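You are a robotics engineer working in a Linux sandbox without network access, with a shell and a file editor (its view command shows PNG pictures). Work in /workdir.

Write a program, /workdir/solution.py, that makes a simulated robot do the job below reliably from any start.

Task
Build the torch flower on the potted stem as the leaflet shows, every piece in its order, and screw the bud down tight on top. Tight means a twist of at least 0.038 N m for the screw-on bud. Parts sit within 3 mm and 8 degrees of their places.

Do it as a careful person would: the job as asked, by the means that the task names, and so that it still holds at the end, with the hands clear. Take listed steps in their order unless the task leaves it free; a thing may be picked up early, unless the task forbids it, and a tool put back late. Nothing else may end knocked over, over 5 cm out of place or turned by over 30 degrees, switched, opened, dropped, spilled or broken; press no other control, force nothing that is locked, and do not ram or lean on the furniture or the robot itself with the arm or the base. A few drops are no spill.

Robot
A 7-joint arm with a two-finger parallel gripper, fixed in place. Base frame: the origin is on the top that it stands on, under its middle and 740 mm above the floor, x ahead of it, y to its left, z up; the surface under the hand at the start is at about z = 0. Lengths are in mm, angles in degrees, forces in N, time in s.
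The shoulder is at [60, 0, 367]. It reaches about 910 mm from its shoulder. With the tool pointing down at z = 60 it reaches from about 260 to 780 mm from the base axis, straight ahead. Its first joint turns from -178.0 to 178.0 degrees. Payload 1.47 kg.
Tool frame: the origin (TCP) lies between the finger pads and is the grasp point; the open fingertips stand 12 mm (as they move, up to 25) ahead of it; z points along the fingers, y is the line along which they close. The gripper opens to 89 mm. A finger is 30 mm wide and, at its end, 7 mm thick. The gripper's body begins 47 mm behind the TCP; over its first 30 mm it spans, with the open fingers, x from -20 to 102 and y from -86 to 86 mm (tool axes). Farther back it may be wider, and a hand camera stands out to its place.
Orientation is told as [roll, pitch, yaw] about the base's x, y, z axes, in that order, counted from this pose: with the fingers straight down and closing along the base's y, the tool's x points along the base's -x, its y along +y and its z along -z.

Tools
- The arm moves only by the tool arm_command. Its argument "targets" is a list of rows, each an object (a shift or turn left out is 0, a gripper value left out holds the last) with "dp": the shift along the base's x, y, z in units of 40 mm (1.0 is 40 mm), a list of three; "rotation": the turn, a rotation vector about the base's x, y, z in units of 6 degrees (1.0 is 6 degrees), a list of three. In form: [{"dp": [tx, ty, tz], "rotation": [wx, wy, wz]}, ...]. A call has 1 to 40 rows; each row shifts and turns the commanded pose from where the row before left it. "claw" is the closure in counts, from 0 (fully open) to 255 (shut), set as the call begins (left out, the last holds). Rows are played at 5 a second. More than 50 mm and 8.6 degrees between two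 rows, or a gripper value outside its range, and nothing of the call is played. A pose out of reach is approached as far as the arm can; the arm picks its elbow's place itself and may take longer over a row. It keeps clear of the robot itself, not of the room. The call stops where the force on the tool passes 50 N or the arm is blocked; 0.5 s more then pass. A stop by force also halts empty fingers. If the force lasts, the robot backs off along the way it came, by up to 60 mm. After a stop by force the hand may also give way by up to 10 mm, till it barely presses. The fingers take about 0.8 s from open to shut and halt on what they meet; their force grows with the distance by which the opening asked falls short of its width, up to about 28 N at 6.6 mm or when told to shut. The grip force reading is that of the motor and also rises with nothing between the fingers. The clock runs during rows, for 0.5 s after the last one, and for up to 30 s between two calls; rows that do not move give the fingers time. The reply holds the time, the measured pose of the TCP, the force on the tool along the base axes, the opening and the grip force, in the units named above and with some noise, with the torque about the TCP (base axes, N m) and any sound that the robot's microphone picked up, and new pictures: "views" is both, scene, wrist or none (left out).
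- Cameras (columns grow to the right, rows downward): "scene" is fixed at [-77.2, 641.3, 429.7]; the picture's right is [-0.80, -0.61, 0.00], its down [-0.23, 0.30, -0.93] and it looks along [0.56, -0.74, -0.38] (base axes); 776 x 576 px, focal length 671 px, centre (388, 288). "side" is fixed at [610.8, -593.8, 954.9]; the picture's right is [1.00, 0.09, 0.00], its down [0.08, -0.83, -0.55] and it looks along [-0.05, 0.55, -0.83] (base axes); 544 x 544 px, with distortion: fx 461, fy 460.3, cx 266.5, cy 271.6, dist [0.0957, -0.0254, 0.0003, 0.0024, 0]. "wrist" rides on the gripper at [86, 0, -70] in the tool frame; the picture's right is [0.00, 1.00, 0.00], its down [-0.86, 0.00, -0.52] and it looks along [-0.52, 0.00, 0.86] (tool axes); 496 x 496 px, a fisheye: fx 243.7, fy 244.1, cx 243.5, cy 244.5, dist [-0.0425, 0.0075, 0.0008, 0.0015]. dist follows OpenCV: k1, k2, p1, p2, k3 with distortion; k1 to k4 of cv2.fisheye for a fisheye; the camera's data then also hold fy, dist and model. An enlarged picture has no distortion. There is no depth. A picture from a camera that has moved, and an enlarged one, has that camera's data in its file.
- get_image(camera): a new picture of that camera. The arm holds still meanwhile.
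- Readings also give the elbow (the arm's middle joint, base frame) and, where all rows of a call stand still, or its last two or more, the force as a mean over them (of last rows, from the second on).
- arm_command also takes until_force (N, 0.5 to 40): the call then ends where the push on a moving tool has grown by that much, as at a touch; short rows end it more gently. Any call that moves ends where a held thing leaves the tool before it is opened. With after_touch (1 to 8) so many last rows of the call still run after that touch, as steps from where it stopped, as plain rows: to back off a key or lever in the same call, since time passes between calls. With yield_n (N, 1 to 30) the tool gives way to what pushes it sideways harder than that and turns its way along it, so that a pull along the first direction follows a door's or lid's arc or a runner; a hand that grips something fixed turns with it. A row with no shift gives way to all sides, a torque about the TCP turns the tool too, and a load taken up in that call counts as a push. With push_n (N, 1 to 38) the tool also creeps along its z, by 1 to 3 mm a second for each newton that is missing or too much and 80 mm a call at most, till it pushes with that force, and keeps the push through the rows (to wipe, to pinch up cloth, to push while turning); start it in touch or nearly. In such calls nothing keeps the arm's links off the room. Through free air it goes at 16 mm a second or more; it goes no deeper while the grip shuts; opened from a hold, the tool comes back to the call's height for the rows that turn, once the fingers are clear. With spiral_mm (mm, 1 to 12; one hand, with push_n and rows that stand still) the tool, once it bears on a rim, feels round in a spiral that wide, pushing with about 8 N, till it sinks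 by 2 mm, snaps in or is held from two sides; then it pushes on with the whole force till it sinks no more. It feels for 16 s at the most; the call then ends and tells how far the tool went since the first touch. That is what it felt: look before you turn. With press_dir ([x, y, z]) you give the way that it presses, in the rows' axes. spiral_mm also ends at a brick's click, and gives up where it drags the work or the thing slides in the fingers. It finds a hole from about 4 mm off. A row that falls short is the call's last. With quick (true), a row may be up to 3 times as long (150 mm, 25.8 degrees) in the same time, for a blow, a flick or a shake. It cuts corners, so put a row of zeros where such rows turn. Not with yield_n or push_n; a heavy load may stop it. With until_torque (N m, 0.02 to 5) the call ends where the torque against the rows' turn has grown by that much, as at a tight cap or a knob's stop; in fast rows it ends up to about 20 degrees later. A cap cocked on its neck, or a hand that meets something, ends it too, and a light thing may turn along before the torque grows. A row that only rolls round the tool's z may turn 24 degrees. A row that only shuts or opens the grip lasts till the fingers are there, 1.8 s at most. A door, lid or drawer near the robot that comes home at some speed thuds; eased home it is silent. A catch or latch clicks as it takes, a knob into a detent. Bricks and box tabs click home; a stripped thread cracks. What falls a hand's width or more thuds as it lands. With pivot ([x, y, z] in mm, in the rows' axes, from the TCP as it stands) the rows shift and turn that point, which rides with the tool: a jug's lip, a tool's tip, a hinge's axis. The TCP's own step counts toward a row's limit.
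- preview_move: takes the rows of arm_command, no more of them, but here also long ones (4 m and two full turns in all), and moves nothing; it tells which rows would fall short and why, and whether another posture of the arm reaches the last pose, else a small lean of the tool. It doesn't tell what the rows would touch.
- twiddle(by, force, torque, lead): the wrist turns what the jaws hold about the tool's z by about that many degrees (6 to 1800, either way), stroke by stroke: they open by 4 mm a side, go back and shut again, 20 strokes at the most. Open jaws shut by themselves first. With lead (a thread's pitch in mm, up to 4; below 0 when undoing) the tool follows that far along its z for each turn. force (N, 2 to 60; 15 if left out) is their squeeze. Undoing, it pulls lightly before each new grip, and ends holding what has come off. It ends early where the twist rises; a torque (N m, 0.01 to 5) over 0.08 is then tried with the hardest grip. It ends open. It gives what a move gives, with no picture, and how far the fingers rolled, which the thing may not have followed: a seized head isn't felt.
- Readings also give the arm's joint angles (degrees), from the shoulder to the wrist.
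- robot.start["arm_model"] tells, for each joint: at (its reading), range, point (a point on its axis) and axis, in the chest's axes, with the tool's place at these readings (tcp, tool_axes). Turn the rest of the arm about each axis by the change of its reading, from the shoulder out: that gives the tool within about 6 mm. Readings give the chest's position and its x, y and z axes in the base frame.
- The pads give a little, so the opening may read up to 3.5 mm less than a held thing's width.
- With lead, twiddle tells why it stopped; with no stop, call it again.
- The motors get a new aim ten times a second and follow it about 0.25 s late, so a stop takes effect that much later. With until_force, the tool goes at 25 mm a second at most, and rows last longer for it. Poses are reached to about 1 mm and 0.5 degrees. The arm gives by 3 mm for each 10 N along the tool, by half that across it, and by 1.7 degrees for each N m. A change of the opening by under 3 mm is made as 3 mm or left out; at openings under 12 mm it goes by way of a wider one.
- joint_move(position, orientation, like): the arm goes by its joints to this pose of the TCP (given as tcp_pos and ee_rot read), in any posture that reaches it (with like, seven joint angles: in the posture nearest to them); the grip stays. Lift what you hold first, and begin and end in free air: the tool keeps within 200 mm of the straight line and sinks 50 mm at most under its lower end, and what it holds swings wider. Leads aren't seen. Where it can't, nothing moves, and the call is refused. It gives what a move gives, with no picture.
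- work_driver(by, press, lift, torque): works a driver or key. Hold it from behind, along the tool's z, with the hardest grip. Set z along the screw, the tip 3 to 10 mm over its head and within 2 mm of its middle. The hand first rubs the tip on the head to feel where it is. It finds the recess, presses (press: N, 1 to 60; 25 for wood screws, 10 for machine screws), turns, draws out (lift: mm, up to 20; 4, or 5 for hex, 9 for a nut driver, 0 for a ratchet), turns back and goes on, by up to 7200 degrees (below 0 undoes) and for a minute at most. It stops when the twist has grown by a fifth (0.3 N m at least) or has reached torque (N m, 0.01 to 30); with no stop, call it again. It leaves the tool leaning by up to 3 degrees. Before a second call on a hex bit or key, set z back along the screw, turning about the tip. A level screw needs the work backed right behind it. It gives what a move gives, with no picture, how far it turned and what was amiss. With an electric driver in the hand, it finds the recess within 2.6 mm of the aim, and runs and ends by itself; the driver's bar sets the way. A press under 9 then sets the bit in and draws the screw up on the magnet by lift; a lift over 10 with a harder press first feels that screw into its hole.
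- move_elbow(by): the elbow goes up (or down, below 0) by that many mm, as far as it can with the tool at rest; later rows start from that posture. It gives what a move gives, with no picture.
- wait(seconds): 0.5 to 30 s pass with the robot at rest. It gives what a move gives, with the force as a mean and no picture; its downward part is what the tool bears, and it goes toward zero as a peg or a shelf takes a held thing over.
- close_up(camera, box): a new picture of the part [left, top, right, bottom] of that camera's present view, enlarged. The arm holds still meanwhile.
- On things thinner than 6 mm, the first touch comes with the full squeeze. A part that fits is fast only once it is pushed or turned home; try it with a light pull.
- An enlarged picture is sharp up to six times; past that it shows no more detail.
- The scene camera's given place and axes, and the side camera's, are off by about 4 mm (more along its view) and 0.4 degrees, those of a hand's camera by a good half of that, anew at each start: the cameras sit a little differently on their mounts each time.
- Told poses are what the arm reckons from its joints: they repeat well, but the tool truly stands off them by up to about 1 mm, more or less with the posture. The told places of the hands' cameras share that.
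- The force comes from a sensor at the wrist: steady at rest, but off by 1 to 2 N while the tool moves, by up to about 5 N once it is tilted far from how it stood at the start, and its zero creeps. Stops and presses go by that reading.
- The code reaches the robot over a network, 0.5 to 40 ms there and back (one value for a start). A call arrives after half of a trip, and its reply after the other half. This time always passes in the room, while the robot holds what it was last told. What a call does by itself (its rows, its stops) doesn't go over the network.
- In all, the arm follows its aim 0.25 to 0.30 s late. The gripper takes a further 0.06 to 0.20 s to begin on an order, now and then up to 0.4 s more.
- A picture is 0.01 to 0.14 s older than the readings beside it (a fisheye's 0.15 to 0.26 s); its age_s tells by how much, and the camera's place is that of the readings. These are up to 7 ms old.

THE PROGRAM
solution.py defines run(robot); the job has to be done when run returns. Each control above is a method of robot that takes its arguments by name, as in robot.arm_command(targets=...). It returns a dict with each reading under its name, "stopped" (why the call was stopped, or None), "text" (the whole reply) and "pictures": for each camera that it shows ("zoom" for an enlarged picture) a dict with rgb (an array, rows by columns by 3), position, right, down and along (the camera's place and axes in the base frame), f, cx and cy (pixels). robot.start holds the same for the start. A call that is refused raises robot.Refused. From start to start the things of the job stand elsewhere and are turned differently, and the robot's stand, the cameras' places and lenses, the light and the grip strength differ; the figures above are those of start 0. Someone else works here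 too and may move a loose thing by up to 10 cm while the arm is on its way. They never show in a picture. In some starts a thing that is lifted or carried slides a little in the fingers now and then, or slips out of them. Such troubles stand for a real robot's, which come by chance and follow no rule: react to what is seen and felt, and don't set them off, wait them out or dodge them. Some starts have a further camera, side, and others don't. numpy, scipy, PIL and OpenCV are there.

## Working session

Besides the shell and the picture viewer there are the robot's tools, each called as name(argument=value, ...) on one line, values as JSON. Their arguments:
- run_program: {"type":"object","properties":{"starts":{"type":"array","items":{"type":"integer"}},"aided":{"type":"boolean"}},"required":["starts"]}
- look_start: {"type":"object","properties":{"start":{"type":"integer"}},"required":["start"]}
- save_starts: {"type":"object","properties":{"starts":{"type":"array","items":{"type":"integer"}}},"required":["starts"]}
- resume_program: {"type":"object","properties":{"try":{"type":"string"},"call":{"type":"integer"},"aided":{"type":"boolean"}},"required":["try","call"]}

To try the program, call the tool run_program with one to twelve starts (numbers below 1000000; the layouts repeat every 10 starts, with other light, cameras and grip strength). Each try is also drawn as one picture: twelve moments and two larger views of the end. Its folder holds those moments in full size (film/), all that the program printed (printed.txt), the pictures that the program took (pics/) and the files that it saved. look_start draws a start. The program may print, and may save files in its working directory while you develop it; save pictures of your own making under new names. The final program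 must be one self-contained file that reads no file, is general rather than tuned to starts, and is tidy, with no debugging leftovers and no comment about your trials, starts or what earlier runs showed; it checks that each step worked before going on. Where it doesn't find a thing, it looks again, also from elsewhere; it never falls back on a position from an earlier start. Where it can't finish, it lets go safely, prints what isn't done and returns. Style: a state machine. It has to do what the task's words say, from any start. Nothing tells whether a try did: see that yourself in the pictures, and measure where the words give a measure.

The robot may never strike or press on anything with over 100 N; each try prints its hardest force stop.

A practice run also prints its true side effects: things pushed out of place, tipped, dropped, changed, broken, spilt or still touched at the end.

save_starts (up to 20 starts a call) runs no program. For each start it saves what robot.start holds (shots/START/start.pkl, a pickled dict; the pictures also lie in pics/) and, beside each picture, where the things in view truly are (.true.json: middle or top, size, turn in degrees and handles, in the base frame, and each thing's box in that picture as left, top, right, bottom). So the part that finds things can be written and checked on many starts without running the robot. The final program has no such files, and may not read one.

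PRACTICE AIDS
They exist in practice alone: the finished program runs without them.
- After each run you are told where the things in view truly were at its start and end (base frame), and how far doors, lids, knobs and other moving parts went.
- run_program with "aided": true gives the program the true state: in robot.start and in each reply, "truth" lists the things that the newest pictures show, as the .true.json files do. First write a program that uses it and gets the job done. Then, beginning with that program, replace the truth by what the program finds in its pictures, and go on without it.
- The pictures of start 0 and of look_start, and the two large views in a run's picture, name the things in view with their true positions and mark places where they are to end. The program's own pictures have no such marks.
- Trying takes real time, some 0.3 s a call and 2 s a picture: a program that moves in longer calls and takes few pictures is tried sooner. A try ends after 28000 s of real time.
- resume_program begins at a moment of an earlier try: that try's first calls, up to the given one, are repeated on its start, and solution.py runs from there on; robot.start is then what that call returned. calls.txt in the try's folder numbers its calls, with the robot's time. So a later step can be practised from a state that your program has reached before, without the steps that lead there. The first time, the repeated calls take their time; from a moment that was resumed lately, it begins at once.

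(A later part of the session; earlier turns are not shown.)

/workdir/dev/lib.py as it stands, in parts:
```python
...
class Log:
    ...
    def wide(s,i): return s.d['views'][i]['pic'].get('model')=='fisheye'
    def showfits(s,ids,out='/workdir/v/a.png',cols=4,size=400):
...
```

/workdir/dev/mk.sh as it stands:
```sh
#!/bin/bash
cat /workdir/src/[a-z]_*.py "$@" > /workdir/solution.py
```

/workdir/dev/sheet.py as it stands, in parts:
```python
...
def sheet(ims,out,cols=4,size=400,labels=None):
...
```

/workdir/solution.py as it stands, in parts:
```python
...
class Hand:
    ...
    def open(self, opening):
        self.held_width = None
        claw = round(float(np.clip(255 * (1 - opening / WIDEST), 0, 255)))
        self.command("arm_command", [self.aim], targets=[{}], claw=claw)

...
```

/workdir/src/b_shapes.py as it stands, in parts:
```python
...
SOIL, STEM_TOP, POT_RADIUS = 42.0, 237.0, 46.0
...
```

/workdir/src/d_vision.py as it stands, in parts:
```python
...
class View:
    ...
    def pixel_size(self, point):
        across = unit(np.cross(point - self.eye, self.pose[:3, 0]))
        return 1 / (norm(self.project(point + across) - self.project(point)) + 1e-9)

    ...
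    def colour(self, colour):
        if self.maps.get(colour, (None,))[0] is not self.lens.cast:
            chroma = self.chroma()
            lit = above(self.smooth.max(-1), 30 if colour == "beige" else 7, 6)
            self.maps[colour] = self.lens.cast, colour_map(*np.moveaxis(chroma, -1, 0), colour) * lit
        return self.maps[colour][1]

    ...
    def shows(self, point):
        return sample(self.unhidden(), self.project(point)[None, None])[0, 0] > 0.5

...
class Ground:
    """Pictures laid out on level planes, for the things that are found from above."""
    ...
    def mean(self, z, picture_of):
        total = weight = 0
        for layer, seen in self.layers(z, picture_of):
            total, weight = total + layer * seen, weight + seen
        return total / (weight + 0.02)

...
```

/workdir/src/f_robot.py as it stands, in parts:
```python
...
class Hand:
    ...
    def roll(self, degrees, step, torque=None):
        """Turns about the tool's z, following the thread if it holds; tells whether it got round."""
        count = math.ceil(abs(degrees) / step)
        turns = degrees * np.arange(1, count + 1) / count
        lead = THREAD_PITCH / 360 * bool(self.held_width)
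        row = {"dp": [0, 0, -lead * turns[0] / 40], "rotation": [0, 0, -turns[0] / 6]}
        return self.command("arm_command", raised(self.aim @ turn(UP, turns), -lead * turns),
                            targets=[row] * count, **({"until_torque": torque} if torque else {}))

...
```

```bash
cd /workdir && python dev/lg.py 025 . ZZZ | grep -v 'fit#' | grep 'rel\|!' | sed -e 's/until_torque/ut/' -e 's/the torque grew.*/TQ/' | cut -c1-130;  python dev/lg.py 025 TIGHTEN ZZZ c | sed -e 's/until_torque/ut/' -e 's/the torque grew.*/TQ/' | cut -c1-100 | grep -v 'wait\|fit#' | head -50
```

```text
  turned 0 zero 0.023 z 231.8 pot [275.0,-383.0] -162.0 rel 262.0 |STROKE
  turned 229 zero 0.030 z 231.4 pot [275.0,-382.0] -164.0 rel 34.0 |STROKE
  turned 459 zero 0.043 z 230.8 pot [275.0,-383.0] -164.0 rel 165.0 |STROKE
  turned 689 zero 0.030 z 229.9 pot [276.0,-382.0] -165.0 rel 297.0 |STROKE
  turned 918 zero 0.030 z 229.1 pot [276.0,-381.0] -166.0 rel 68.0 |STROKE
  turned 1148 zero 0.030 z 228.6 pot [275.0,-381.0] -167.0 rel 200.0 |STROKE
  turned 1377 zero 0.020 z 227.9 pot [275.0,-381.0] -166.0 rel 331.0 |STROKE
  turned 1607 zero 0.030 z 227.7 pot [275.0,-381.0] -167.0 rel 103.0 |STROKE
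  turned 1836 zero 0.020 z 226.9 pot [275.0,-381.0] -168.0 rel 234.0 |STROKE
  turned 2066 zero 0.028 z 226.1 pot [275.0,-381.0] -168.0 rel 4.0 |STROKE
  turned 2125 zero 0.030 z 226.2 pot [275.0,-381.0] -168.0 rel 306.0 |TIGHTEN
  turned 2151 zero 0.028 z 226.1 pot [275.0,-381.0] -168.0 rel 277.0 |TIGHTEN
 |TIGHTEN
   c734 1022s arm_c {1} [274.8,-381.3,275.4] F [0.9,0.4,1.6] T 0.03 w 24.0
   c735 1023s arm_c {4} [274.7,-381.2,275.4] F [0.9,0.7,2.1] T 0.03 w 23.5
   c736 1024s arm_c {4} [274.8,-381.3,275.4] F [0.8,0.5,1.9] T 0.04 w 23.5
   c737 1026s arm_c {4} [275.0,-381.3,275.4] F [1.3,0.8,1.9] T 0.04 w 23.5
   c738 1027s arm_c {4} [275.0,-381.3,275.4] F [0.4,0.2,1.9] T 0.05 w 23.5
   c739 1029s arm_c {4} [275.0,-381.3,275.4] F [0.6,0.3,2.2] T 0.05 w 23.5
   c740 1030s arm_c {4} [275.0,-381.3,275.4] F [0.8,0.1,2.3] T 0.06 w 23.5
   c741 1031s arm_c {2} [275.0,-381.3,275.4] F [0.8,0.6,1.9] T 0.05 w 23.5
  turned 2151 zero 0.030 z 226.2 |REGRIP
   c742 1032s arm_c {1,claw: 152} [275.0,-381.3,274.3] F [1.2,0.1,-0.5] T 0.03 w 36.5
   c744 1033s arm_c {2} [275.1,-381.4,276.4] F [1.4,-0.3,-0.8] T 0.03 w 36.5
   c748 1038s arm_c {1,claw: 255} [275.2,-381.4,276.4] F [1.3,-0.6,-0.7] T 0.02 w 23.5
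  turned 2151 zero 0.028 z 226.1 pot [275.0,-381.0] -168.0 rel 277.0 |TIGHTEN
   c749 1038s arm_c {1} [275.2,-381.5,276.4] F [1.0,0.2,2.0] T 0.02 w 23.5
   c750 1040s arm_c {4} [275.2,-381.5,276.4] F [0.7,0.3,1.9] T 0.08 w 23.5
   c751 1041s arm_c {2} [275.2,-381.5,276.4] F [1.0,0.5,1.9] T 0.08 w 23.5
   c752 1042s arm_c {2} [275.2,-381.5,276.4] F [0.5,0.3,2.0] T 0.09 w 23.5
   c753 1042s arm_c {2} [275.2,-381.5,276.4] F [0.9,0.7,2.1] T 0.09 w 23.5
   c754 1044s arm_c {2} [275.2,-381.5,276.4] F [0.8,0.4,2.3] T 0.08 w 23.5
   c755 1044s arm_c {2} [275.2,-381.5,276.4] F [0.5,0.1,2.0] T 0.09 w 23.5
   c756 1045s arm_c {2} [275.4,-381.4,276.4] F [1.2,0.2,2.2] T 0.15 w 23.5
   c757 1047s arm_c {1,claw: 152} [274.9,-381.3,274.7] F [1.2,-0.4,-0.9] T 0.03 w 36.5
   c758 1048s arm_c {4} [274.8,-381.6,320.3] F [1.5,-0.2,-0.6] T 0.03 w 36.5
  turned 2151 zero 0.028 z 226.1 |INSPECT
   c759 1049s arm_c {1,claw: 0} [274.7,-381.5,319.6] F [1.0,-0.4,-0.7] T 0.02 w 88.8
   c760 1051s joint {[214.9,-386.9,325.2]} [214.7,-387.3,325.4] F [1.3,-0.7,-0.4] T -0.02 w 88.8
   c761 1052s arm_c {3} [215.2,-386.6,324.9] F [1.4,-0.4,-0.8] T -0.01 w 88.8
   c763 1054s arm_c {5} [310.6,-332.1,325.0] F [1.1,-0.4,-0.1] T -0.01 w 88.8
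   c765 1054s arm_c {1,claw: 0} [310.2,-332.3,325.0] F [1.2,-0.4,-0.1] T -0.01 w 88.8
STACK [(ribbon bow,0.0),(leaf pair,-0.2),(leaf pair,2.2),(calyx,-1.2),(large whorl,0.1),(medium whor
```

```bash
cd /workdir && bash dev/mk.sh dev/dbg.py && python -c "import ast;ast.parse(open('solution.py').read())"
```

```text
(no output)
```

run_program(starts=[40,41,42,44,55,46,47,48,49,53], aided=true)

```text
start 40: the program ran to its end; ended at 1263 s after 851 calls; force stops 0; side effects: none; picture: runs/026_start40/film.png
truly, at the start (base frame, mm): weighted stem pot middle [515.0, -67.0, 118.0], turned -132.0 degrees; moss disc middle [239.0, 92.0, 23.0], turned -37.0 degrees; ribbon bow middle [278.0, 160.0, 24.0], turned -37.0 degrees; leaf pair middle [425.0, 272.0, 17.0], turned -98.0 degrees; stem sleeve middle [413.0, 87.0, 26.0], turned -160.0 degrees; leaf pair middle [358.0, 188.0, 27.0], turned -40.0 degrees; stem sleeve middle [266.0, 298.0, 8.0], turned 90.0 degrees; calyx middle [334.0, 300.0, 24.0], turned 139.0 degrees; large whorl middle [815.0, -237.0, 26.0], turned -46.0 degrees; medium whorl middle [722.0, -132.0, 26.0], turned -46.0 degrees; small whorl middle [726.0, -336.0, 29.0], turned -46.0 degrees; wide petal cup middle [667.0, -239.0, 35.0], turned -46.0 degrees; medium petal cup middle [576.0, -237.0, 35.0], turned -46.0 degrees; narrow petal cup middle [551.0, -329.0, 17.0], turned -73.0 degrees; screw-on bud middle [451.0, 24.0, 12.0], turned -36.0 degrees; greenery board middle [347.0, 136.0, 13.0], turned -37.0 degrees
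truly, at the end (base frame, mm): weighted stem pot middle [514.0, -68.0, 118.0], turned -132.0 degrees; moss disc middle [514.0, -67.0, 46.0], turned 34.0 degrees; ribbon bow middle [512.0, -67.0, 57.0], turned 51.0 degrees; leaf pair middle [514.0, -67.0, 101.0], turned -40.0 degrees; stem sleeve middle [513.0, -68.0, 114.0], turned 151.0 degrees; leaf pair middle [514.0, -67.0, 71.0], turned 50.0 degrees; stem sleeve middle [514.0, -67.0, 85.0], turned -81.0 degrees; calyx middle [516.0, -68.0, 128.0], turned -23.0 degrees; large whorl middle [514.0, -65.0, 142.0], turned 79.0 degrees; medium whorl middle [511.0, -67.0, 157.0], turned 158.0 degrees; small whorl middle [514.0, -68.0, 176.0], turned 168.0 degrees; wide petal cup middle [514.0, -68.0, 196.0], turned -170.0 degrees; medium petal cup middle [514.0, -68.0, 212.0], turned 96.0 degrees; narrow petal cup middle [515.0, -67.0, 227.0], turned 3.0 degrees; screw-on bud middle [451.0, 24.0, 12.0], turned -36.0 degrees; greenery board middle [347.0, 136.0, 13.0], turned -37.0 degrees
Not done: screw-on bud. Stopped at the screw-on bud: it could not be put on the stem.
0:survey choose reach pick carry thread release inspect; 2:choose reach pick carry thread release inspect adjust release inspect adjust release inspect; 12:choose reach pick carry thread set_down search choose reach search choose reach pick carry thread release inspect adjust release inspect; 13:choose search choose search choose search choose search choose search choose search choose search choose search choose search choose search choose search choose search choose give_up finish

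start 41: the program did not end by itself; ended at 150 s after 124 calls; force stops 0; side effects: none; picture: runs/026_start41/film.png
truly, at the start (base frame, mm): weighted stem pot middle [445.0, -64.0, 118.0], turned -27.0 degrees; moss disc middle [165.0, 133.0, 23.0], turned -45.0 degrees; ribbon bow middle [304.0, 283.0, 24.0], turned -95.0 degrees; leaf pair middle [245.0, -24.0, 11.0], turned -36.0 degrees; stem sleeve middle [382.0, 78.0, 6.0], turned -135.0 degrees; leaf pair middle [277.0, 218.0, 26.0], turned -45.0 degrees; stem sleeve middle [439.0, 195.0, 26.0], turned -95.0 degrees; calyx middle [272.0, 124.0, 24.0], turned -45.0 degrees; large whorl middle [809.0, -218.0, 26.0], turned -45.0 degrees; medium whorl middle [713.0, -115.0, 26.0], turned -45.0 degrees; small whorl middle [721.0, -318.0, 29.0], turned -45.0 degrees; wide petal cup middle [645.0, -262.0, 35.0], turned -154.0 degrees; medium petal cup middle [569.0, -223.0, 35.0], turned -45.0 degrees; narrow petal cup middle [593.0, -372.0, 17.0], turned -119.0 degrees; screw-on bud middle [467.0, 142.0, 14.0], turned -22.0 degrees; whorl board middle [700.0, -226.0, 13.0], turned -45.0 degrees
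truly, at the end (base frame, mm): weighted stem pot middle [445.0, -64.0, 118.0], turned -27.0 degrees; moss disc middle [165.0, 133.0, 23.0], turned -45.0 degrees; ribbon bow middle [304.0, 283.0, 24.0], turned -95.0 degrees; leaf pair middle [245.0, -24.0, 11.0], turned -36.0 degrees; stem sleeve middle [382.0, 78.0, 6.0], turned -135.0 degrees; leaf pair middle [277.0, 218.0, 26.0], turned -45.0 degrees; stem sleeve middle [439.0, 195.0, 26.0], turned -95.0 degrees; calyx middle [272.0, 124.0, 24.0], turned -45.0 degrees; large whorl middle [809.0, -218.0, 26.0], turned -45.0 degrees; medium whorl middle [713.0, -115.0, 26.0], turned -45.0 degrees; small whorl middle [721.0, -318.0, 29.0], turned -45.0 degrees; wide petal cup middle [645.0, -262.0, 35.0], turned -154.0 degrees; medium petal cup middle [569.0, -223.0, 35.0], turned -45.0 degrees; narrow petal cup middle [593.0, -372.0, 17.0], turned -119.0 degrees; screw-on bud middle [467.0, 142.0, 14.0], turned -22.0 degrees; greenery board middle [278.0, 161.0, 13.0], turned -45.0 degrees

start 42: the program ran to its end; ended at 1318 s after 856 calls; force stops 0; side effects: none; picture: runs/026_start42/film.png
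truly, at the start (base frame, mm): weighted stem pot middle [390.0, 282.0, 118.0], turned 106.0 degrees; moss disc middle [16.0, 234.0, 23.0], turned 3.0 degrees; ribbon bow middle [2.0, 311.0, 24.0], turned 3.0 degrees; leaf pair middle [47.0, 492.0, 11.0], turned 29.0 degrees; stem sleeve middle [139.0, 348.0, 26.0], turned -101.0 degrees; leaf pair middle [29.0, 375.0, 26.0], turned 3.0 degrees; stem sleeve middle [259.0, 481.0, 8.0], turned 97.0 degrees; calyx middle [95.0, 308.0, 24.0], turned 3.0 degrees; large whorl middle [726.0, 418.0, 26.0], turned 0.0 degrees; medium whorl middle [586.0, 423.0, 26.0], turned 0.0 degrees; small whorl middle [753.0, 257.0, 29.0], turned -88.0 degrees; wide petal cup middle [595.0, 317.0, 35.0], turned 81.0 degrees; medium petal cup middle [634.0, 235.0, 35.0], turned 144.0 degrees; narrow petal cup middle [597.0, 157.0, 17.0], turned -124.0 degrees; screw-on bud middle [215.0, 365.0, 12.0], turned 45.0 degrees; greenery board middle [71.0, 337.0, 13.0], turned 3.0 degrees
truly, at the end (base frame, mm): weighted stem pot middle [391.0, 282.0, 118.0], turned 90.0 degrees; moss disc middle [391.0, 282.0, 46.0], turned -65.0 degrees; ribbon bow middle [389.0, 282.0, 57.0], turned 83.0 degrees; leaf pair middle [392.0, 282.0, 71.0], turned 83.0 degrees; stem sleeve middle [391.0, 282.0, 114.0], turned 85.0 degrees; leaf pair middle [392.0, 282.0, 101.0], turned -5.0 degrees; stem sleeve middle [391.0, 282.0, 85.0], turned 71.0 degrees; calyx middle [390.0, 281.0, 128.0], turned -133.0 degrees; large whorl middle [390.0, 285.0, 142.0], turned 112.0 degrees; medium whorl middle [392.0, 279.0, 157.0], turned -66.0 degrees; small whorl middle [391.0, 282.0, 176.0], turned 79.0 degrees; wide petal cup middle [392.0, 282.0, 196.0],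 turned 106.0 degrees; medium petal cup middle [392.0, 282.0, 212.0], turned -112.0 degrees; narrow petal cup middle [391.0, 281.0, 227.0], turned -109.0 degrees; screw-on bud middle [391.0, 282.0, 254.0], turned 30.0 degrees; greenery board middle [71.0, 337.0, 13.0], turned 3.0 degrees
0:survey choose reach pick carry thread release inspect; 1:choose search choose search survey choose reach pick carry thread release inspect; 10:choose reach pick carry thread release inspect adjust release inspect; 13:choose reach pick carry thread release inspect screw regrip stroke regrip stroke regrip stroke regrip stroke regrip stroke regrip stroke regrip stroke regrip stroke regrip stroke regrip stroke regrip tighten regrip tighten regrip tighten inspect finish

start 44: the program did not end by itself; ended at 97 s after 124 calls; force stops 0; side effects: none; picture: runs/026_start44/film.png
truly, at the start (base frame, mm): weighted stem pot middle [393.0, 348.0, 118.0], turned 89.0 degrees; moss disc middle [46.0, 238.0, 23.0], turned 0.0 degrees; ribbon bow middle [209.0, 182.0, 15.0], turned 61.0 degrees; leaf pair middle [129.0, 497.0, 11.0], turned -147.0 degrees; stem sleeve middle [256.0, 472.0, 8.0], turned 85.0 degrees; leaf pair middle [-30.0, 438.0, 11.0], turned 108.0 degrees; stem sleeve middle [210.0, 316.0, 26.0], turned -58.0 degrees; calyx middle [128.0, 308.0, 24.0], turned 0.0 degrees; large whorl middle [726.0, 418.0, 26.0], turned 0.0 degrees; medium whorl middle [536.0, 424.0, 26.0], turned 91.0 degrees; small whorl middle [735.0, 285.0, 29.0], turned 0.0 degrees; wide petal cup middle [642.0, 319.0, 35.0], turned -179.0 degrees; medium petal cup middle [582.0, 240.0, 35.0], turned 25.0 degrees; narrow petal cup middle [670.0, 166.0, 17.0],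 turned 175.0 degrees; screw-on bud middle [253.0, 284.0, 13.0], turned 51.0 degrees; greenery board middle [105.0, 338.0, 13.0], turned 0.0 degrees
truly, at the end (base frame, mm): weighted stem pot middle [393.0, 348.0, 118.0], turned 89.0 degrees; moss disc middle [46.0, 238.0, 23.0], turned 0.0 degrees; ribbon bow middle [209.0, 182.0, 15.0], turned 61.0 degrees; leaf pair middle [129.0, 497.0, 11.0], turned -147.0 degrees; stem sleeve middle [256.0, 472.0, 8.0], turned 85.0 degrees; leaf pair middle [-30.0, 438.0, 11.0], turned 108.0 degrees; stem sleeve middle [210.0, 316.0, 26.0], turned -58.0 degrees; calyx middle [128.0, 308.0, 24.0], turned 0.0 degrees; large whorl middle [726.0, 418.0, 26.0], turned 0.0 degrees; medium whorl middle [536.0, 424.0, 26.0], turned 91.0 degrees; small whorl middle [735.0, 285.0, 29.0], turned 0.0 degrees; wide petal cup middle [642.0, 319.0, 35.0], turned -179.0 degrees; medium petal cup middle [582.0, 240.0, 35.0], turned 25.0 degrees; narrow petal cup middle [670.0, 166.0, 17.0], turned 175.0 degrees; screw-on bud middle [253.0, 284.0, 13.0], turned 51.0 degrees; whorl board middle [655.0, 335.0, 13.0], turned 0.0 degrees

start 55: the program did not end by itself; ended at 44 s after 101 calls; force stops 0; side effects: none; picture: runs/026_start55/film.png
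truly, at the start (base frame, mm): weighted stem pot middle [421.0, 270.0, 118.0], turned 21.0 degrees; moss disc middle [80.0, 236.0, 23.0], turned -4.0 degrees; ribbon bow middle [75.0, 314.0, 24.0], turned -4.0 degrees; leaf pair middle [137.0, 448.0, 26.0], turned -11.0 degrees; stem sleeve middle [-25.0, 421.0, 8.0], turned 116.0 degrees; leaf pair middle [237.0, 174.0, 12.0], turned -3.0 degrees; stem sleeve middle [275.0, 325.0, 8.0], turned 107.0 degrees; calyx middle [169.0, 368.0, 24.0], turned -32.0 degrees; large whorl middle [726.0, 418.0, 26.0], turned 0.0 degrees; medium whorl middle [586.0, 423.0, 26.0], turned 0.0 degrees; small whorl middle [735.0, 285.0, 29.0], turned 0.0 degrees; wide petal cup middle [570.0, 272.0, 35.0], turned -70.0 degrees; medium petal cup middle [583.0, 150.0, 17.0], turned -173.0 degrees; narrow petal cup middle [770.0, 204.0, 35.0], turned 67.0 degrees; screw-on bud middle [273.0, 516.0, 12.0], turned -107.0 degrees; whorl board middle [655.0, 335.0, 13.0], turned 0.0 degrees
truly, at the end (base frame, mm): weighted stem pot middle [421.0, 270.0, 118.0], turned 21.0 degrees; moss disc middle [80.0, 236.0, 23.0], turned -4.0 degrees; ribbon bow middle [75.0, 314.0, 24.0], turned -4.0 degrees; leaf pair middle [137.0, 448.0, 26.0], turned -11.0 degrees; stem sleeve middle [-25.0, 421.0, 8.0], turned 116.0 degrees; leaf pair middle [237.0, 174.0, 12.0], turned -3.0 degrees; stem sleeve middle [275.0, 325.0, 8.0], turned 107.0 degrees; calyx middle [169.0, 368.0, 24.0], turned -32.0 degrees; large whorl middle [726.0, 418.0, 26.0], turned 0.0 degrees; medium whorl middle [586.0, 423.0, 26.0], turned 0.0 degrees; small whorl middle [735.0, 285.0, 29.0], turned 0.0 degrees; wide petal cup middle [570.0, 272.0, 35.0], turned -70.0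 degrees; medium petal cup middle [583.0, 150.0, 17.0], turned -173.0 degrees; narrow petal cup middle [770.0, 204.0, 35.0], turned 67.0 degrees; screw-on bud middle [273.0, 516.0, 12.0], turned -107.0 degrees; greenery board middle [146.0, 331.0, 13.0], turned -4.0 degrees

start 46: the simulator could not run this start; take another

start 47: the program ran to its end; ended at 602 s after 763 calls; force stops 0; side effects: none; picture: runs/026_start47/film.png
truly, at the start (base frame, mm): weighted stem pot middle [502.0, -104.0, 118.0], turned -128.0 degrees; moss disc middle [191.0, 83.0, 23.0], turned -29.0 degrees; ribbon bow middle [332.0, 288.0, 10.0], turned -29.0 degrees; leaf pair middle [309.0, 252.0, 26.0], turned -29.0 degrees; stem sleeve middle [198.0, 175.0, 26.0], turned -3.0 degrees; leaf pair middle [277.0, 195.0, 26.0], turned -29.0 degrees; stem sleeve middle [180.0, 206.0, 8.0], turned 131.0 degrees; calyx middle [339.0, -5.0, 24.0], turned 128.0 degrees; large whorl middle [804.0, -223.0, 26.0], turned -44.0 degrees; medium whorl middle [706.0, -123.0, 26.0], turned -44.0 degrees; small whorl middle [697.0, -378.0, 29.0], turned 32.0 degrees; wide petal cup middle [597.0, -166.0, 35.0], turned -40.0 degrees; medium petal cup middle [534.0, -262.0, 35.0], turned 171.0 degrees; narrow petal cup middle [593.0, -406.0, 17.0], turned -44.0 degrees; screw-on bud middle [455.0, 99.0, 12.0], turned -146.0 degrees; greenery board middle [292.0, 141.0, 13.0], turned -29.0 degrees
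truly, at the end (base frame, mm): weighted stem pot middle [502.0, -104.0, 118.0], turned -128.0 degrees; moss disc middle [191.0, 83.0, 23.0], turned -29.0 degrees; ribbon bow middle [332.0, 288.0, 10.0], turned -29.0 degrees; leaf pair middle [309.0, 252.0, 26.0], turned -29.0 degrees; stem sleeve middle [198.0, 175.0, 26.0], turned -3.0 degrees; leaf pair middle [277.0, 195.0, 26.0], turned -29.0 degrees; stem sleeve middle [180.0, 206.0, 8.0], turned 131.0 degrees; calyx middle [339.0, -5.0, 24.0], turned 128.0 degrees; large whorl middle [804.0, -223.0, 26.0], turned -44.0 degrees; medium whorl middle [706.0, -123.0, 26.0], turned -44.0 degrees; small whorl middle [697.0, -378.0, 29.0], turned 32.0 degrees; wide petal cup middle [597.0, -166.0, 35.0], turned -40.0 degrees; medium petal cup middle [534.0, -262.0, 35.0], turned 171.0 degrees; narrow petal cup middle [593.0, -406.0, 17.0], turned -44.0 degrees; screw-on bud middle [455.0, 99.0, 12.0], turned -146.0 degrees; yellow t-shirt middle [71.0, 379.0, 35.0], its own corners (two of the hem, then the upper outer ends) [[95.0, 439.0, 1.0], [93.0, 370.0, 1.0], [-11.0, 314.0, 2.0], [26.0, 390.0, 1.0]], the middle of its top edge [45.0, 383.0, 77.0], 17% lying open
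Not done: moss disc, ribbon bow, leaf pair, stem sleeve, leaf pair, stem sleeve, calyx, large whorl, medium whorl, small whorl, wide petal cup, medium petal cup, narrow petal cup, screw-on bud. Stopped at the moss disc: the pot or a part was not found.
0:survey survey survey survey survey survey survey survey give_up finish

start 48: the program did not end by itself; ended at 135 s after 113 calls; force stops 0; side effects: none; picture: runs/026_start48/film.png
truly, at the start (base frame, mm): weighted stem pot middle [417.0, 282.0, 118.0], turned 7.0 degrees; moss disc middle [55.0, 235.0, 23.0], turned 0.0 degrees; ribbon bow middle [257.0, 329.0, 14.0], turned -37.0 degrees; leaf pair middle [75.0, 440.0, 26.0], turned 0.0 degrees; stem sleeve middle [189.0, 417.0, 26.0], turned 148.0 degrees; leaf pair middle [75.0, 375.0, 26.0], turned 0.0 degrees; stem sleeve middle [258.0, 239.0, 8.0], turned 101.0 degrees; calyx middle [137.0, 305.0, 24.0], turned 0.0 degrees; large whorl middle [726.0, 418.0, 26.0], turned 0.0 degrees; medium whorl middle [509.0, 405.0, 18.0], turned 7.0 degrees; small whorl middle [735.0, 285.0, 29.0], turned 0.0 degrees; wide petal cup middle [625.0, 310.0, 35.0], turned 0.0 degrees; medium petal cup middle [575.0, 234.0, 35.0], turned -81.0 degrees; narrow petal cup middle [717.0, 165.0, 16.0], turned -8.0 degrees; screw-on bud middle [267.0, 414.0, 12.0], turned -123.0 degrees; greenery board middle [115.0, 335.0, 13.0], turned 0.0 degrees
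truly, at the end (base frame, mm): weighted stem pot middle [417.0, 282.0, 118.0], turned 7.0 degrees; moss disc middle [55.0, 235.0, 23.0], turned 0.0 degrees; ribbon bow middle [257.0, 329.0, 14.0], turned -37.0 degrees; leaf pair middle [75.0, 440.0, 26.0], turned 0.0 degrees; stem sleeve middle [189.0, 417.0, 26.0], turned 148.0 degrees; leaf pair middle [75.0, 375.0, 26.0], turned 0.0 degrees; stem sleeve middle [258.0, 239.0, 8.0], turned 101.0 degrees; calyx middle [137.0, 305.0, 24.0], turned 0.0 degrees; large whorl middle [726.0, 418.0, 26.0], turned 0.0 degrees; medium whorl middle [509.0, 405.0, 18.0], turned 7.0 degrees; small whorl middle [735.0, 285.0, 29.0], turned 0.0 degrees; wide petal cup middle [625.0, 310.0, 35.0], turned 0.0 degrees; medium petal cup middle [575.0, 234.0, 35.0], turned -81.0 degrees; narrow petal cup middle [717.0, 165.0, 16.0], turned -8.0 degrees; screw-on bud middle [267.0, 414.0, 12.0], turned -123.0 degrees; whorl board middle [655.0, 335.0, 13.0], turned 0.0 degrees

start 49: the simulator could not run this start; take another

start 53: the program did not end by itself; ended at 138 s after 127 calls; force stops 0; side effects: none; picture: runs/026_start53/film.png
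truly, at the start (base frame, mm): weighted stem pot middle [275.0, -383.0, 118.0], turned -162.0 degrees; moss disc middle [226.0, -90.0, 23.0], turned -79.0 degrees; ribbon bow middle [259.0, -240.0, 24.0], turned 154.0 degrees; leaf pair middle [452.0, 20.0, 25.0], turned 51.0 degrees; stem sleeve middle [483.0, -233.0, 8.0], turned 33.0 degrees; leaf pair middle [414.0, -122.0, 26.0], turned 50.0 degrees; stem sleeve middle [347.0, -248.0, 26.0], turned 31.0 degrees; calyx middle [311.0, -157.0, 24.0], turned -79.0 degrees; large whorl middle [418.0, -726.0, 26.0], turned -90.0 degrees; medium whorl middle [423.0, -586.0, 26.0], turned -90.0 degrees; small whorl middle [263.0, -758.0, 29.0], turned -81.0 degrees; wide petal cup middle [320.0, -576.0, 35.0], turned 56.0 degrees; medium petal cup middle [241.0, -582.0, 35.0], turned -87.0 degrees; narrow petal cup middle [128.0, -694.0, 17.0], turned -135.0 degrees; screw-on bud middle [309.0, 23.0, 12.0], turned 123.0 degrees; greenery board middle [336.0, -129.0, 13.0], turned -79.0 degrees
truly, at the end (base frame, mm): weighted stem pot middle [275.0, -383.0, 118.0], turned -162.0 degrees; moss disc middle [226.0, -90.0, 23.0], turned -79.0 degrees; ribbon bow middle [259.0, -240.0, 24.0], turned 154.0 degrees; leaf pair middle [452.0, 20.0, 25.0], turned 51.0 degrees; stem sleeve middle [483.0, -233.0, 8.0], turned 33.0 degrees; leaf pair middle [414.0, -122.0, 26.0], turned 50.0 degrees; stem sleeve middle [347.0, -248.0, 26.0], turned 31.0 degrees; calyx middle [311.0, -157.0, 24.0], turned -79.0 degrees; large whorl middle [418.0, -726.0, 26.0], turned -90.0 degrees; medium whorl middle [423.0, -586.0, 26.0], turned -90.0 degrees; small whorl middle [263.0, -758.0, 29.0], turned -81.0 degrees; wide petal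 cup middle [320.0, -576.0, 35.0], turned 56.0 degrees; medium petal cup middle [241.0, -582.0, 35.0], turned -87.0 degrees; narrow petal cup middle [128.0, -694.0, 17.0], turned -135.0 degrees; screw-on bud middle [309.0, 23.0, 12.0], turned 123.0 degrees; greenery board middle [336.0, -129.0, 13.0], turned -79.0 degrees
```

```bash
cd /workdir; free -m; cat /sys/fs/cgroup/memory.max /sys/fs/cgroup/memory.peak /sys/fs/cgroup/memory.events 2>/dev/null; dmesg 2>/dev/null | tail -5; df -h /workdir | tail -1; for s in 41 44 55 48 53; do echo == $s; ls runs/026_start$s; tail -3 runs/026_start$s/printed.txt | cut -c1-200; tail -2 runs/026_start$s/log.txt | cut -c1-200; done
```

```text
               total        used        free      shared  buff/cache   available
Mem:            3984         358        3438          13         416        3626
Swap:              0           0           0
/dev/vda        252G  4.7G   77G   6% /
== 41
calls.txt
film
film.png
log.txt
pics
printed.txt
solution.py
  found small whorl 0.94 [721.3, -318.7, 28.9] err[0.3, -0.7, -0.1] tilt 0.6/0 yawerr 0.8 2.8s
  found wide petal cup 0.96 [645.3, -261.7, 34.1] err[0.3, 0.3, -0.9] tilt 1.1/0 yawerr 1.3 1.7s
== 44
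calls.txt
film
film.png
log.txt
pics
printed.txt
solution.py
   c121 96s joint {'position': [393.0, 349.6, 282.3], 'like': [46.4, 5.1, -0.0, 118.6, 0.0, 56.3, -120.0]} [392.8, 349.5, 282.2] F [0.1, -0.1, 0.1] T 0.0 w 88.8 [38, 5, 8, 118, -1, 56, -119]
   c122 97s arm_c {'targets': 3} [393.0, 349.4, 282.2] F [0.3, 0.0, 0.0] T 0.0 w 88.8 [38, 5, 8, 118, -1, 56, -119]
== 55
calls.txt
film
film.png
log.txt
pics
printed.txt
solution.py
   c90 41s arm_c {'targets': 3} [336.9, 266.8, 316.1] F [0.2, -0.1, 0.0] T 0.01 w 0.0 [42, -20, 1, 141, 1, 54, -1]
   c101 44s joint {'position': [73.1, 384.4, 316.1], 'like': [88.0, -20.0, -0.0, 140.5, -0.0, 53.6, 0.0]} [74.1, 384.4, 315.9] F [0.0, -0.1, 0.1] T 0.0 w 0.0 [85, -20, 3, 140, 1, 54, -1]
== 48
calls.txt
film
film.png
log.txt
pics
printed.txt
solution.py
   c110 133s joint {'position': [414.7, 281.6, 281.9], 'like': [38.4, -0.3, 0.0, 125.0, 0.0, 55.3, -120.0]} [414.9, 281.6, 282.0] F [0.0, -0.2, 0.4] T 0.0 w 88.9 [41, 0, -3, 125, 0, 55, -120]
   c111 134s arm_c {'targets': 3} [414.9, 281.7, 282.0] F [0.3, -0.2, 0.3] T 0.0 w 88.9 [41, 0, -3, 125, 0, 55, -120]
== 53
calls.txt
film
film.png
log.txt
pics
printed.txt
solution.py
   c124 136s joint {'position': [274.6, -384.6, 282.2], 'like': [-60.8, -2.5, 0.0, 127.5, 0.0, 54.9, -120.0]} [274.4, -384.4, 281.8] F [-0.3, 0.1, 0.1] T 0.0 w 89.0 [-45, -3, -16, 128, -1, 55, -119]
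   c125 137s arm_c {'targets': 3} [274.4, -384.5, 281.9] F [-0.4, 0.1, 0.2] T 0.0 w 89.0 [-45, -3, -16, 128, -1, 55, -119]
```

```bash
cd /workdir && python dev/lg.py 026_start42 . ZZZ | grep 'rel \|found.*NONE\|bow\|STACK\|lens' | cut -c1-150 | head -40; python dev/lg.py 026_start42 TIGHTEN ZZZ c | grep -o 'T -\?[0-9.]*\|REGRIP' | tr '\n' ' '; echo; python dev/lg.py 026_start47 . ZZZ | cut -c1-150 | head -20
```

```text
  found ribbon bow NONE 4.4s
  lens [2.8,1.8,1.6] [-0.01,-0.0] pot [389.3,281.9]
CHOOSE 1 ribbon bow
  found ribbon bow NONE 0.1s
CHOOSE 1 ribbon bow
  found ribbon bow 0.91 [2.1,308.0,22.9] err[0.1,-3.0,-1.1] tilt 0.2/0 yawerr 0.0 1.2s
  lens [2.8,1.8,1.6] [-0.01,-0.0] pot [389.4,281.9]
CHOOSE 1 ribbon bow
  fit#105 ribbon bow 0.52 moved [-0.0,0.4,0.1] 0.8deg err[0.1,-2.5,-1.0] tilt 0.6/0 yawerr 0.1 |PICK |CARRY
  fit#106 ribbon bow 0.57 moved [-0.3,-0.1,0.3] 1.3deg err[1.8,1.3,-1.2] tilt 0.5/0 yawerr 0.2
  fit#123 ribbon bow 0.84 moved [-0.0,-0.6,-0.9] 1.4deg err[1.4,0.1,-0.9] tilt 0.7/0 yawerr -0.0
  turned 0 zero -0.020 z 231.6 pot [390.0,283.0] 106.0 rel 300.0 |STROKE
  turned 231 zero -0.023 z 231.2 pot [389.0,283.0] 106.0 rel 69.0 |STROKE
  turned 462 zero -0.028 z 230.7 pot [389.0,283.0] 105.0 rel 199.0 |STROKE
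  turned 691 zero -0.023 z 229.9 pot [389.0,283.0] 105.0 rel 330.0 |STROKE
  turned 920 zero -0.020 z 229.5 pot [389.0,283.0] 105.0 rel 102.0 |STROKE
  turned 1148 zero -0.015 z 228.8 pot [389.0,282.0] 104.0 rel 234.0 |STROKE
  turned 1378 zero -0.020 z 227.9 pot [390.0,282.0] 104.0 rel 4.0 |STROKE
  turned 1607 zero -0.025 z 227.5 pot [389.0,282.0] 103.0 rel 136.0 |STROKE
  turned 1837 zero -0.018 z 227.1 pot [389.0,282.0] 102.0 rel 267.0 |STROKE
  turned 2066 zero -0.022 z 226.4 pot [389.0,282.0] 102.0 rel 38.0 |STROKE
  turned 2125 zero -0.018 z 226.0 pot [389.0,282.0] 102.0 rel 339.0 |TIGHTEN
  turned 2151 zero -0.022 z 225.7 pot [389.0,283.0] 102.0 rel 313.0 |TIGHTEN
  turned 2167 zero -0.023 z 225.7 pot [390.0,281.0] 93.0 rel 305.0 |TIGHTEN
STACK [(ribbon bow,0.0),(leaf pair,0.2),(leaf pair,1.7),(calyx,0.1),(large whorl,0.3),(medium whorl,1.5),(small whorl,0.0),(wide petal cup,1.1),(mediu
T -0.01 T -0.02 T 0.0 T 0.0 T 0.0 T 0.0 T 0.01 T 0.03 REGRIP T -0.02 T -0.02 T -0.02 T -0.02 T -0.03 T -0.01 T -0.01 T 0.03 T 0.04 T 0.01 T 0.03 T 0.03 T 0.04 T 0.03 REGRIP T -0.02 T -0.02 T -0.02 T -0.03 T -0.02 T -0.02 T -0.02 T 0.05 T 0.03 T 0.08 T -0.02 T -0.03 T -0.03 T -0.01 T -0.02 T -0.02 T -0.02 
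 |SURVEY
  lens [0.0,0.0,0.0] [-0.01,-0.0] pot False |SURVEY
   !REFUSED joint_move {[-107.1,376.4,316.1]} it found no way there; nothing moved
  lens [0.0,0.0,0.0] [-0.01,-0.0] pot False |SURVEY
  lens [0.0,0.0,0.0] [-0.01,-0.0] pot False |SURVEY
  lens [0.0,0.0,0.0] [-0.01,-0.01] pot False |SURVEY
  lens [0.0,0.0,0.0] [-0.01,-0.0] pot False |SURVEY
   !REFUSED joint_move {[-106.8,376.2,316.2]} it found no way there; nothing moved
  lens [0.0,0.0,0.0] [-0.01,-0.0] pot False |SURVEY
  lens [0.0,0.0,0.0] [-0.01,-0.01] pot False |SURVEY
  lens [0.0,0.0,0.0] [-0.01,-0.01] pot False |GIVE_UP |FINISH
STACK []
```

```bash
cd /workdir && cat > dev/t30.py <<'EOF'
exec(open('/workdir/dev/lib.py').read())
L=Log('026_start47')
W=[i for i in range(L.n) if L.wide(i)][1:13]
print(W, L.lens.cast)
for i,f in enumerate(L.fits[:8]): print(i,f['kind'],f['guess'][:3,3],f['pose'][:3,3],round(f['match'],2),len(f['views']))
ids=[j for f in L.fits[:4] for j in f['views']]
g=Ground([L[i] for i in W])
m=g.mean(SOIL,lambda v:v.colour('pot'))
ims=[np.dstack([(m[250:480,150:380]*255).astype(np.uint8)]*3)]
P=np.array([502,-104,30.])
vs=[L[i] for i in range(1,110) if L[i].shows(P)]
vs.sort(key=lambda v:v.pixel_size(P))
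for v in vs[:2]+[v for v in vs if L.wide(v.id)][:1]: ims+=[v.rgb,np.dstack([(v.colour('pot')*255).astype(np.uint8)]*3)]
sheet(ims,'/workdir/v/a.png',4,350)
EOF
python dev/t30.py
```

```text
[1, 5, 8, 14, 24, 33, 38, 40, 48, 58, 68, 77] [-0.01 -0.01]
0 pot [ 500. -112.    0.] [ 502.61 -103.82   -0.  ] 0.41 19
1 pot [-52. 176.   0.] [-53.65 175.36   0.  ] 0.04 3
2 pot [  68. -280.    0.] [  68.53 -281.71   -0.  ] 0.05 5
3 pot [  72. -228.    0.] [  74.4  -229.27   -0.  ] 0.07 3
4 pot [ 496. -112.    0.] [ 502.96 -103.77   -0.  ] 0.49 17
5 pot [-128.  -32.    0.] [-128.  -32.    0.] 0.0 0
6 pot [-752.  180.    0.] [-752.27  179.71    0.  ] 0.09 1
7 pot [-272. -344.    0.] [-273.34 -342.95    0.  ] 0.06 6
```

View /workdir/v/a.png

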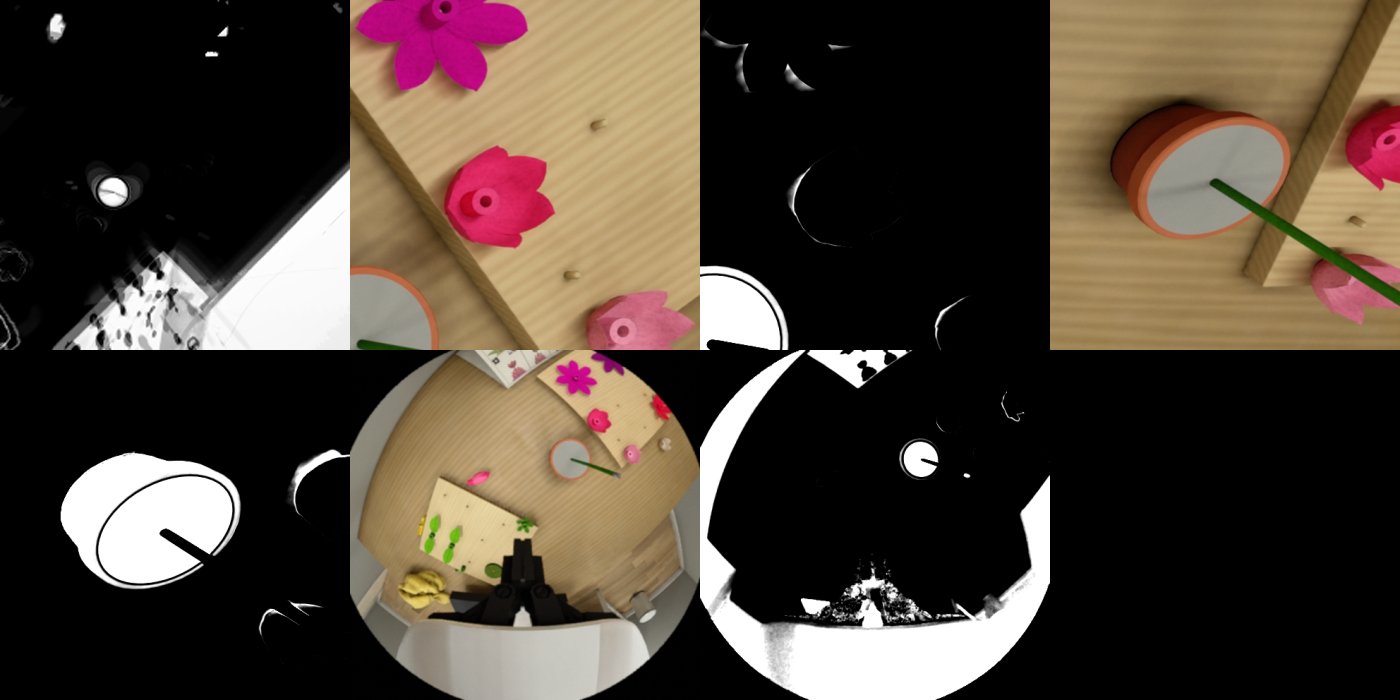

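```bash
cd /workdir && cat > dev/t31.py <<'EOF'
exec(open('/workdir/dev/lib.py').read())
L=Log('026_start42')
ids=[i for i,f in enumerate(L.fits) if f['kind']=='ribbon bow' and f['state'] in('survey','search')]
print([(i,round(L.fits[i]['match'],2),L.fits[i]['pose'][:3,3].round().tolist()) for i in ids])
best=max([i for i in ids if i<60],key=lambda i:L.fits[i]['match'])
L.showfits([best,105,106],cols=3,size=450)
EOF
python dev/t31.py; python dev/lg.py 026_start40 'CHOOSE 12' 'CHOOSE 13' | cut -c1-170;  python dev/lg.py 026_start40 'CHOOSE 2' 'CHOOSE 3' | cut -c1-170
```

```text
[(39, np.float64(0.42), [6.0, 311.0, 20.0]), (40, np.float64(0.28), [12.0, 313.0, 31.0]), (41, np.float64(0.4), [13.0, 314.0, 31.0]), (42, np.float64(0.38), [4.0, 312.0, 18.0]), (43, np.float64(0.32), [5.0, 313.0, 22.0]), (44, np.float64(0.44), [-120.0, 343.0, 26.0]), (45, np.float64(0.46), [-135.0, 338.0, 32.0]), (46, np.float64(0.54), [-122.0, 363.0, 43.0]), (47, np.float64(0.43), [-129.0, 347.0, 33.0]), (48, np.float64(0.55), [-139.0, 357.0, 19.0]), (104, np.float64(0.91), [2.0, 308.0, 17.0])]

CHOOSE 12 narrow petal cup
  plan cost 4.0 lean 10 wtilt 11 contact 11.0 drop 0 width 40 pick [546.0,-336.1,39.1] |REACH
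  fit#231 narrow petal cup 0.83 moved [0.1,0.3,0.5] 1.4deg err[-0.1,-0.8,0.3] tilt 1.6/0 yawerr 1.2 |PICK |CARRY
  fit#234 narrow petal cup 0.68 moved [-1.7,0.2,4.6] 1.3deg err[0.6,-2.0,-1.4] tilt 2.3/1 yawerr 1.8
  fit#248 stem 0.89 moved [0.0,0.5,0.1] 0.0deg err[1.9,-1.5] |THREAD
   c528 892s arm_c {14,uf3.5} [522.7,-65.4,275.1] F [0.2,0.6,-0.2] T 0.0 w 37.7 ! row 6: force
  fit#254 narrow petal cup 0.68 moved [-2.7,-1.4,7.9] 6.3deg err[0.2,-3.3,-0.9] tilt 8.3/3 yawerr 1.9
   c532 897s arm_c {14,uf3.5} [520.2,-66.3,276.3] F [0.7,0.0,0.5] T 0.0 w 37.1 ! row 6: force
  fit#275 narrow petal cup 0.68 moved [-1.3,-0.9,9.2] 11.2deg err[2.8,-2.5,3.2] tilt 19.1/3 yawerr 1.7
   c536 902s arm_c {14,uf3.5} [524.1,-64.1,275.7] F [0.4,-0.1,-0.1] T 0.01 w 36.5 ! row 7: force
  fit#282 narrow petal cup 0.67 moved [0.7,-0.4,3.1] 4.1deg err[2.3,-1.5,1.3] tilt 4.0/7 yawerr 1.4
   c540 907s arm_c {14,uf3.5} [521.1,-65.4,274.6] F [0.1,0.1,0.5] T 0.01 w 36.5 ! row 6: force
  fit#301 narrow petal cup 0.68 moved [0.8,-0.3,7.4] 5.4deg err[2.7,-1.3,4.2] tilt 9.9/9 yawerr -1.5
   c544 912s arm_c {14,uf3.5} [519.2,-64.3,273.9] F [-0.2,0.4,0.4] T -0.01 w 36.5 ! row 6: force
  fit#320 narrow petal cup 0.68 moved [-0.2,-0.1,-1.5] 3.6deg err[1.3,-1.2,1.3] tilt 14.5/8 yawerr 3.7
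   c548 917s arm_c {14,uf3.5} [521.8,-68.0,275.1] F [0.0,0.3,0.4] T -0.01 w 36.5 ! row 5: force
  fit#331 narrow petal cup 0.72 moved [-1.2,-1.2,7.1] 2.5deg err[1.9,-1.8,1.2] tilt 1.8/7 yawerr -0.2
   c552 922s arm_c {14,uf3.5} [521.6,-64.0,274.6] F [0.4,0.1,0.3] T 0.0 w 36.5 ! row 5: force
  fit#346 narrow petal cup 0.74 moved [0.5,0.0,1.6] 1.6deg err[2.2,-1.5,2.0] tilt 1.3/6 yawerr -1.1
   c556 927s arm_c {14,uf3.5} [519.3,-69.1,274.5] F [0.0,0.1,0.4] T -0.01 w 36.5 ! row 5: force
  fit#365 narrow petal cup 0.75 moved [0.4,-0.2,3.7] 12.5deg err[1.8,-1.3,2.3] tilt 1.9/5 yawerr -0.6
   c560 931s arm_c {14,uf3.5} [516.5,-66.8,274.1] F [-0.1,0.1,0.4] T 0.0 w 36.5 ! row 5: force
  fit#381 narrow petal cup 0.73 moved [0.3,-0.2,3.0] 13.0deg err[2.6,-1.3,2.0] tilt 1.1/4 yawerr -1.3
   c564 936s arm_c {14,uf3.5} [523.5,-67.8,274.3] F [0.6,0.0,0.3] T 0.0 w 36.5 ! row 4: force
  fit#394 narrow petal cup 0.75 moved [0.1,0.1,0.3] 0.5deg err[2.0,-1.6,2.0] tilt 0.4/4 yawerr -1.1
   c568 940s arm_c {14,uf3.5} [524.0,-64.8,274.2] F [0.2,0.1,0.0] T -0.01 w 36.5 ! row 5: force
  fit#413 narrow petal cup 0.75 moved [0.1,-0.4,2.8] 14.0deg err[2.4,-2.0,2.5] tilt 0.5/3 yawerr -0.5
   c572 945s arm_c {14,uf3.5} [516.9,-69.9,274.2] F [-0.2,0.4,0.4] T -0.02 w 36.5 ! row 4: force
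  fit#427 narrow petal cup 0.72 moved [-1.5,-1.4,5.4] 0.5deg err[2.5,-1.9,2.5] tilt 0.4/3 yawerr -0.8 |SET_DOWN
   c579 961s arm_c {15,uf4.0} [546.4,-335.1,37.6] F [0.1,0.0,0.1] T -0.01 w 36.5 ! row 15: force |SEARCH
  found narrow petal cup 0.55 [548.1,-322.1,32.9] err[-0.9,1.9,15.9] tilt 157.2/0  0.8s
CHOOSE 12 narrow petal cup
  plan cost 14.0 lean 120 wtilt 42 contact 11.0 drop 0 width 40 pick [546.5,-335.7,41.1] |REACH
  fit#446 narrow petal cup 0.22 moved [0.0,-4.6,-0.5] 1.6deg err[-0.8,-2.8,15.3] tilt 155.7/0 |SEARCH
  found narrow petal cup 0.88 [549.9,-324.8,17.8] err[0.9,-0.8,0.8] tilt 1.2/0 yawerr 2.8 0.8s
CHOOSE 12 narrow petal cup
  plan cost 4.5 lean 38 wtilt 37 contact 11.0 drop 0 width 40 pick [539.7,-336.5,34.0] |REACH
  fit#452 narrow petal cup 0.96 moved [0.1,0.5,0.1] 1.8deg err[1.0,-0.3,0.9] tilt 0.3/0 yawerr 4.2 |PICK |CARRY
  fit#453 narrow petal cup 0.99 moved [1.6,-1.1,0.8] 2.0deg err[-1.7,-1.1,1.1] tilt 2.3/3 yawerr 3.4
  fit#454 stem 0.86 moved [-1.6,-0.2,-0.1] 0.0deg err[0.3,-1.7] |THREAD
   c632 1038s arm_c {14,uf3.5} [522.5,-78.9,258.7] F [1.2,0.4,0.0] T -0.02 w 36.5 ! row 13: force
   c635 1042s arm_c {6,uf3.5} [522.5,-79.7,258.4] F [1.4,0.7,1.0] T 0.0 w 36.5 ! row 5: force
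   c638 1045s arm_c {6,uf3.5} [522.6,-79.3,258.2] F [1.1,0.8,0.2] T -0.01 w 36.5 ! row 5: force
   c641 1049s arm_c {6,uf3.5} [522.4,-79.6,258.4] F [1.1,0.8,1.1] T -0.02 w 36.5 ! row 5: force
   c644 1052s arm_c {6,uf3.5} [521.9,-79.9,258.3] F [1.4,0.6,1.1] T -0.01 w 36.5 ! row 5: force
   c647 1056s arm_c {6,uf3.5} [522.8,-78.7,258.2] F [1.0,0.2,0.8] T -0.06 w 36.5 ! row 5: force
   c650 1060s arm_c {6,uf3.5} [522.2,-79.3,258.4] F [1.3,0.7,0.8] T -0.02 w 36.5 ! row 5: force
   c653 1064s arm_c {6,uf3.5} [522.4,-79.3,258.3] F [0.8,0.7,0.8] T -0.05 w 36.5 ! row 5: force
   c656 1067s arm_c {6,uf3.5} [522.1,-79.1,258.3] F [1.4,0.8,1.1] T 0.0 w 36.5 ! row 5: force
   c659 1071s arm_c {6,uf3.5} [523.3,-79.6,258.2] F [0.8,0.8,0.7] T -0.03 w 36.5 ! row 5: force
   c662 1074s arm_c {6,uf3.5} [523.0,-79.7,258.1] F [1.1,0.9,1.0] T -0.01 w 36.5 ! row 5: force
   c665 1078s arm_c {6,uf3.5} [523.1,-79.2,258.2] F [0.8,1.0,1.0] T -0.01 w 36.5 ! row 5: force |RELEASE |INSPECT
  fit#455 narrow petal cup 0.89 moved [0.9,-1.1,0.2] 6.1deg err[0.2,-1.7,0.2] tilt 0.9/0 yawerr 1.5 |ADJUST
  fit#472 narrow petal cup 0.86 moved [0.0,-0.0,0.1] 0.5deg err[-0.3,-2.5,0.0] tilt 3.2/0 yawerr 0.2
  plan cost 4.7 lean 10 wtilt 10 contact 7.6 drop 0 width 40 pick [521.1,-71.2,254.6] |RELEASE |INSPECT
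  fit#473 narrow petal cup 0.89 moved [0.9,-0.4,0.4] 1.5deg err[0.2,-2.1,0.5] tilt 1.1/0 yawerr 1.5

CHOOSE 2 leaf pair
  plan cost 7.0 lean 62 wtilt 58 contact 8.8 drop 0 width 16 pick [352.6,198.0,46.8] |REACH
  fit#118 leaf pair 0.99 moved [0.6,0.0,-0.0] 0.3deg err[1.4,-0.9,0.1] tilt 5.5/5 yawerr 0.0 |PICK |CARRY
   !REFUSED joint_move {[518.4,-124.9,288.2]} it found no way there; nothing moved
  fit#119 leaf pair 0.99 moved [0.6,0.0,-0.1] 6.3deg err[0.9,-1.3,-0.2] tilt 4.3/1 yawerr -0.4
  fit#120 stem 0.88 moved [0.4,1.2,0.2] 0.0deg err[0.6,-1.2] |THREAD |RELEASE |INSPECT
  fit#124 leaf pair 0.94 moved [0.5,-1.0,0.4] 0.6deg err[1.1,-1.2,0.5] tilt 0.2/0 yawerr 0.1 |ADJUST
  fit#142 leaf pair 0.82 moved [-0.4,-0.5,0.7] 1.0deg err[0.8,-1.7,0.0] tilt 3.8/0 yawerr 0.4
  plan cost 6.0 lean 62 wtilt 62 contact 8.8 drop 0 width 16 pick [526.1,-59.0,89.8] |RELEASE |INSPECT
  fit#159 leaf pair 0.93 moved [0.4,-0.2,0.3] 1.3deg err[1.0,-1.4,0.4] tilt 0.2/0 yawerr 0.2 |ADJUST
  fit#161 leaf pair 0.84 moved [-0.3,-0.4,-0.2] 0.9deg err[0.8,-1.5,-0.1] tilt 1.0/0 yawerr 0.1
  plan cost 5.9 lean 62 wtilt 62 contact 8.8 drop 0 width 16 pick [522.5,-56.1,89.8] |RELEASE |INSPECT
  fit#192 leaf pair 0.94 moved [-0.3,-0.1,0.3] 0.5deg err[1.3,-1.3,0.4] tilt 0.1/0 yawerr -0.0
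```

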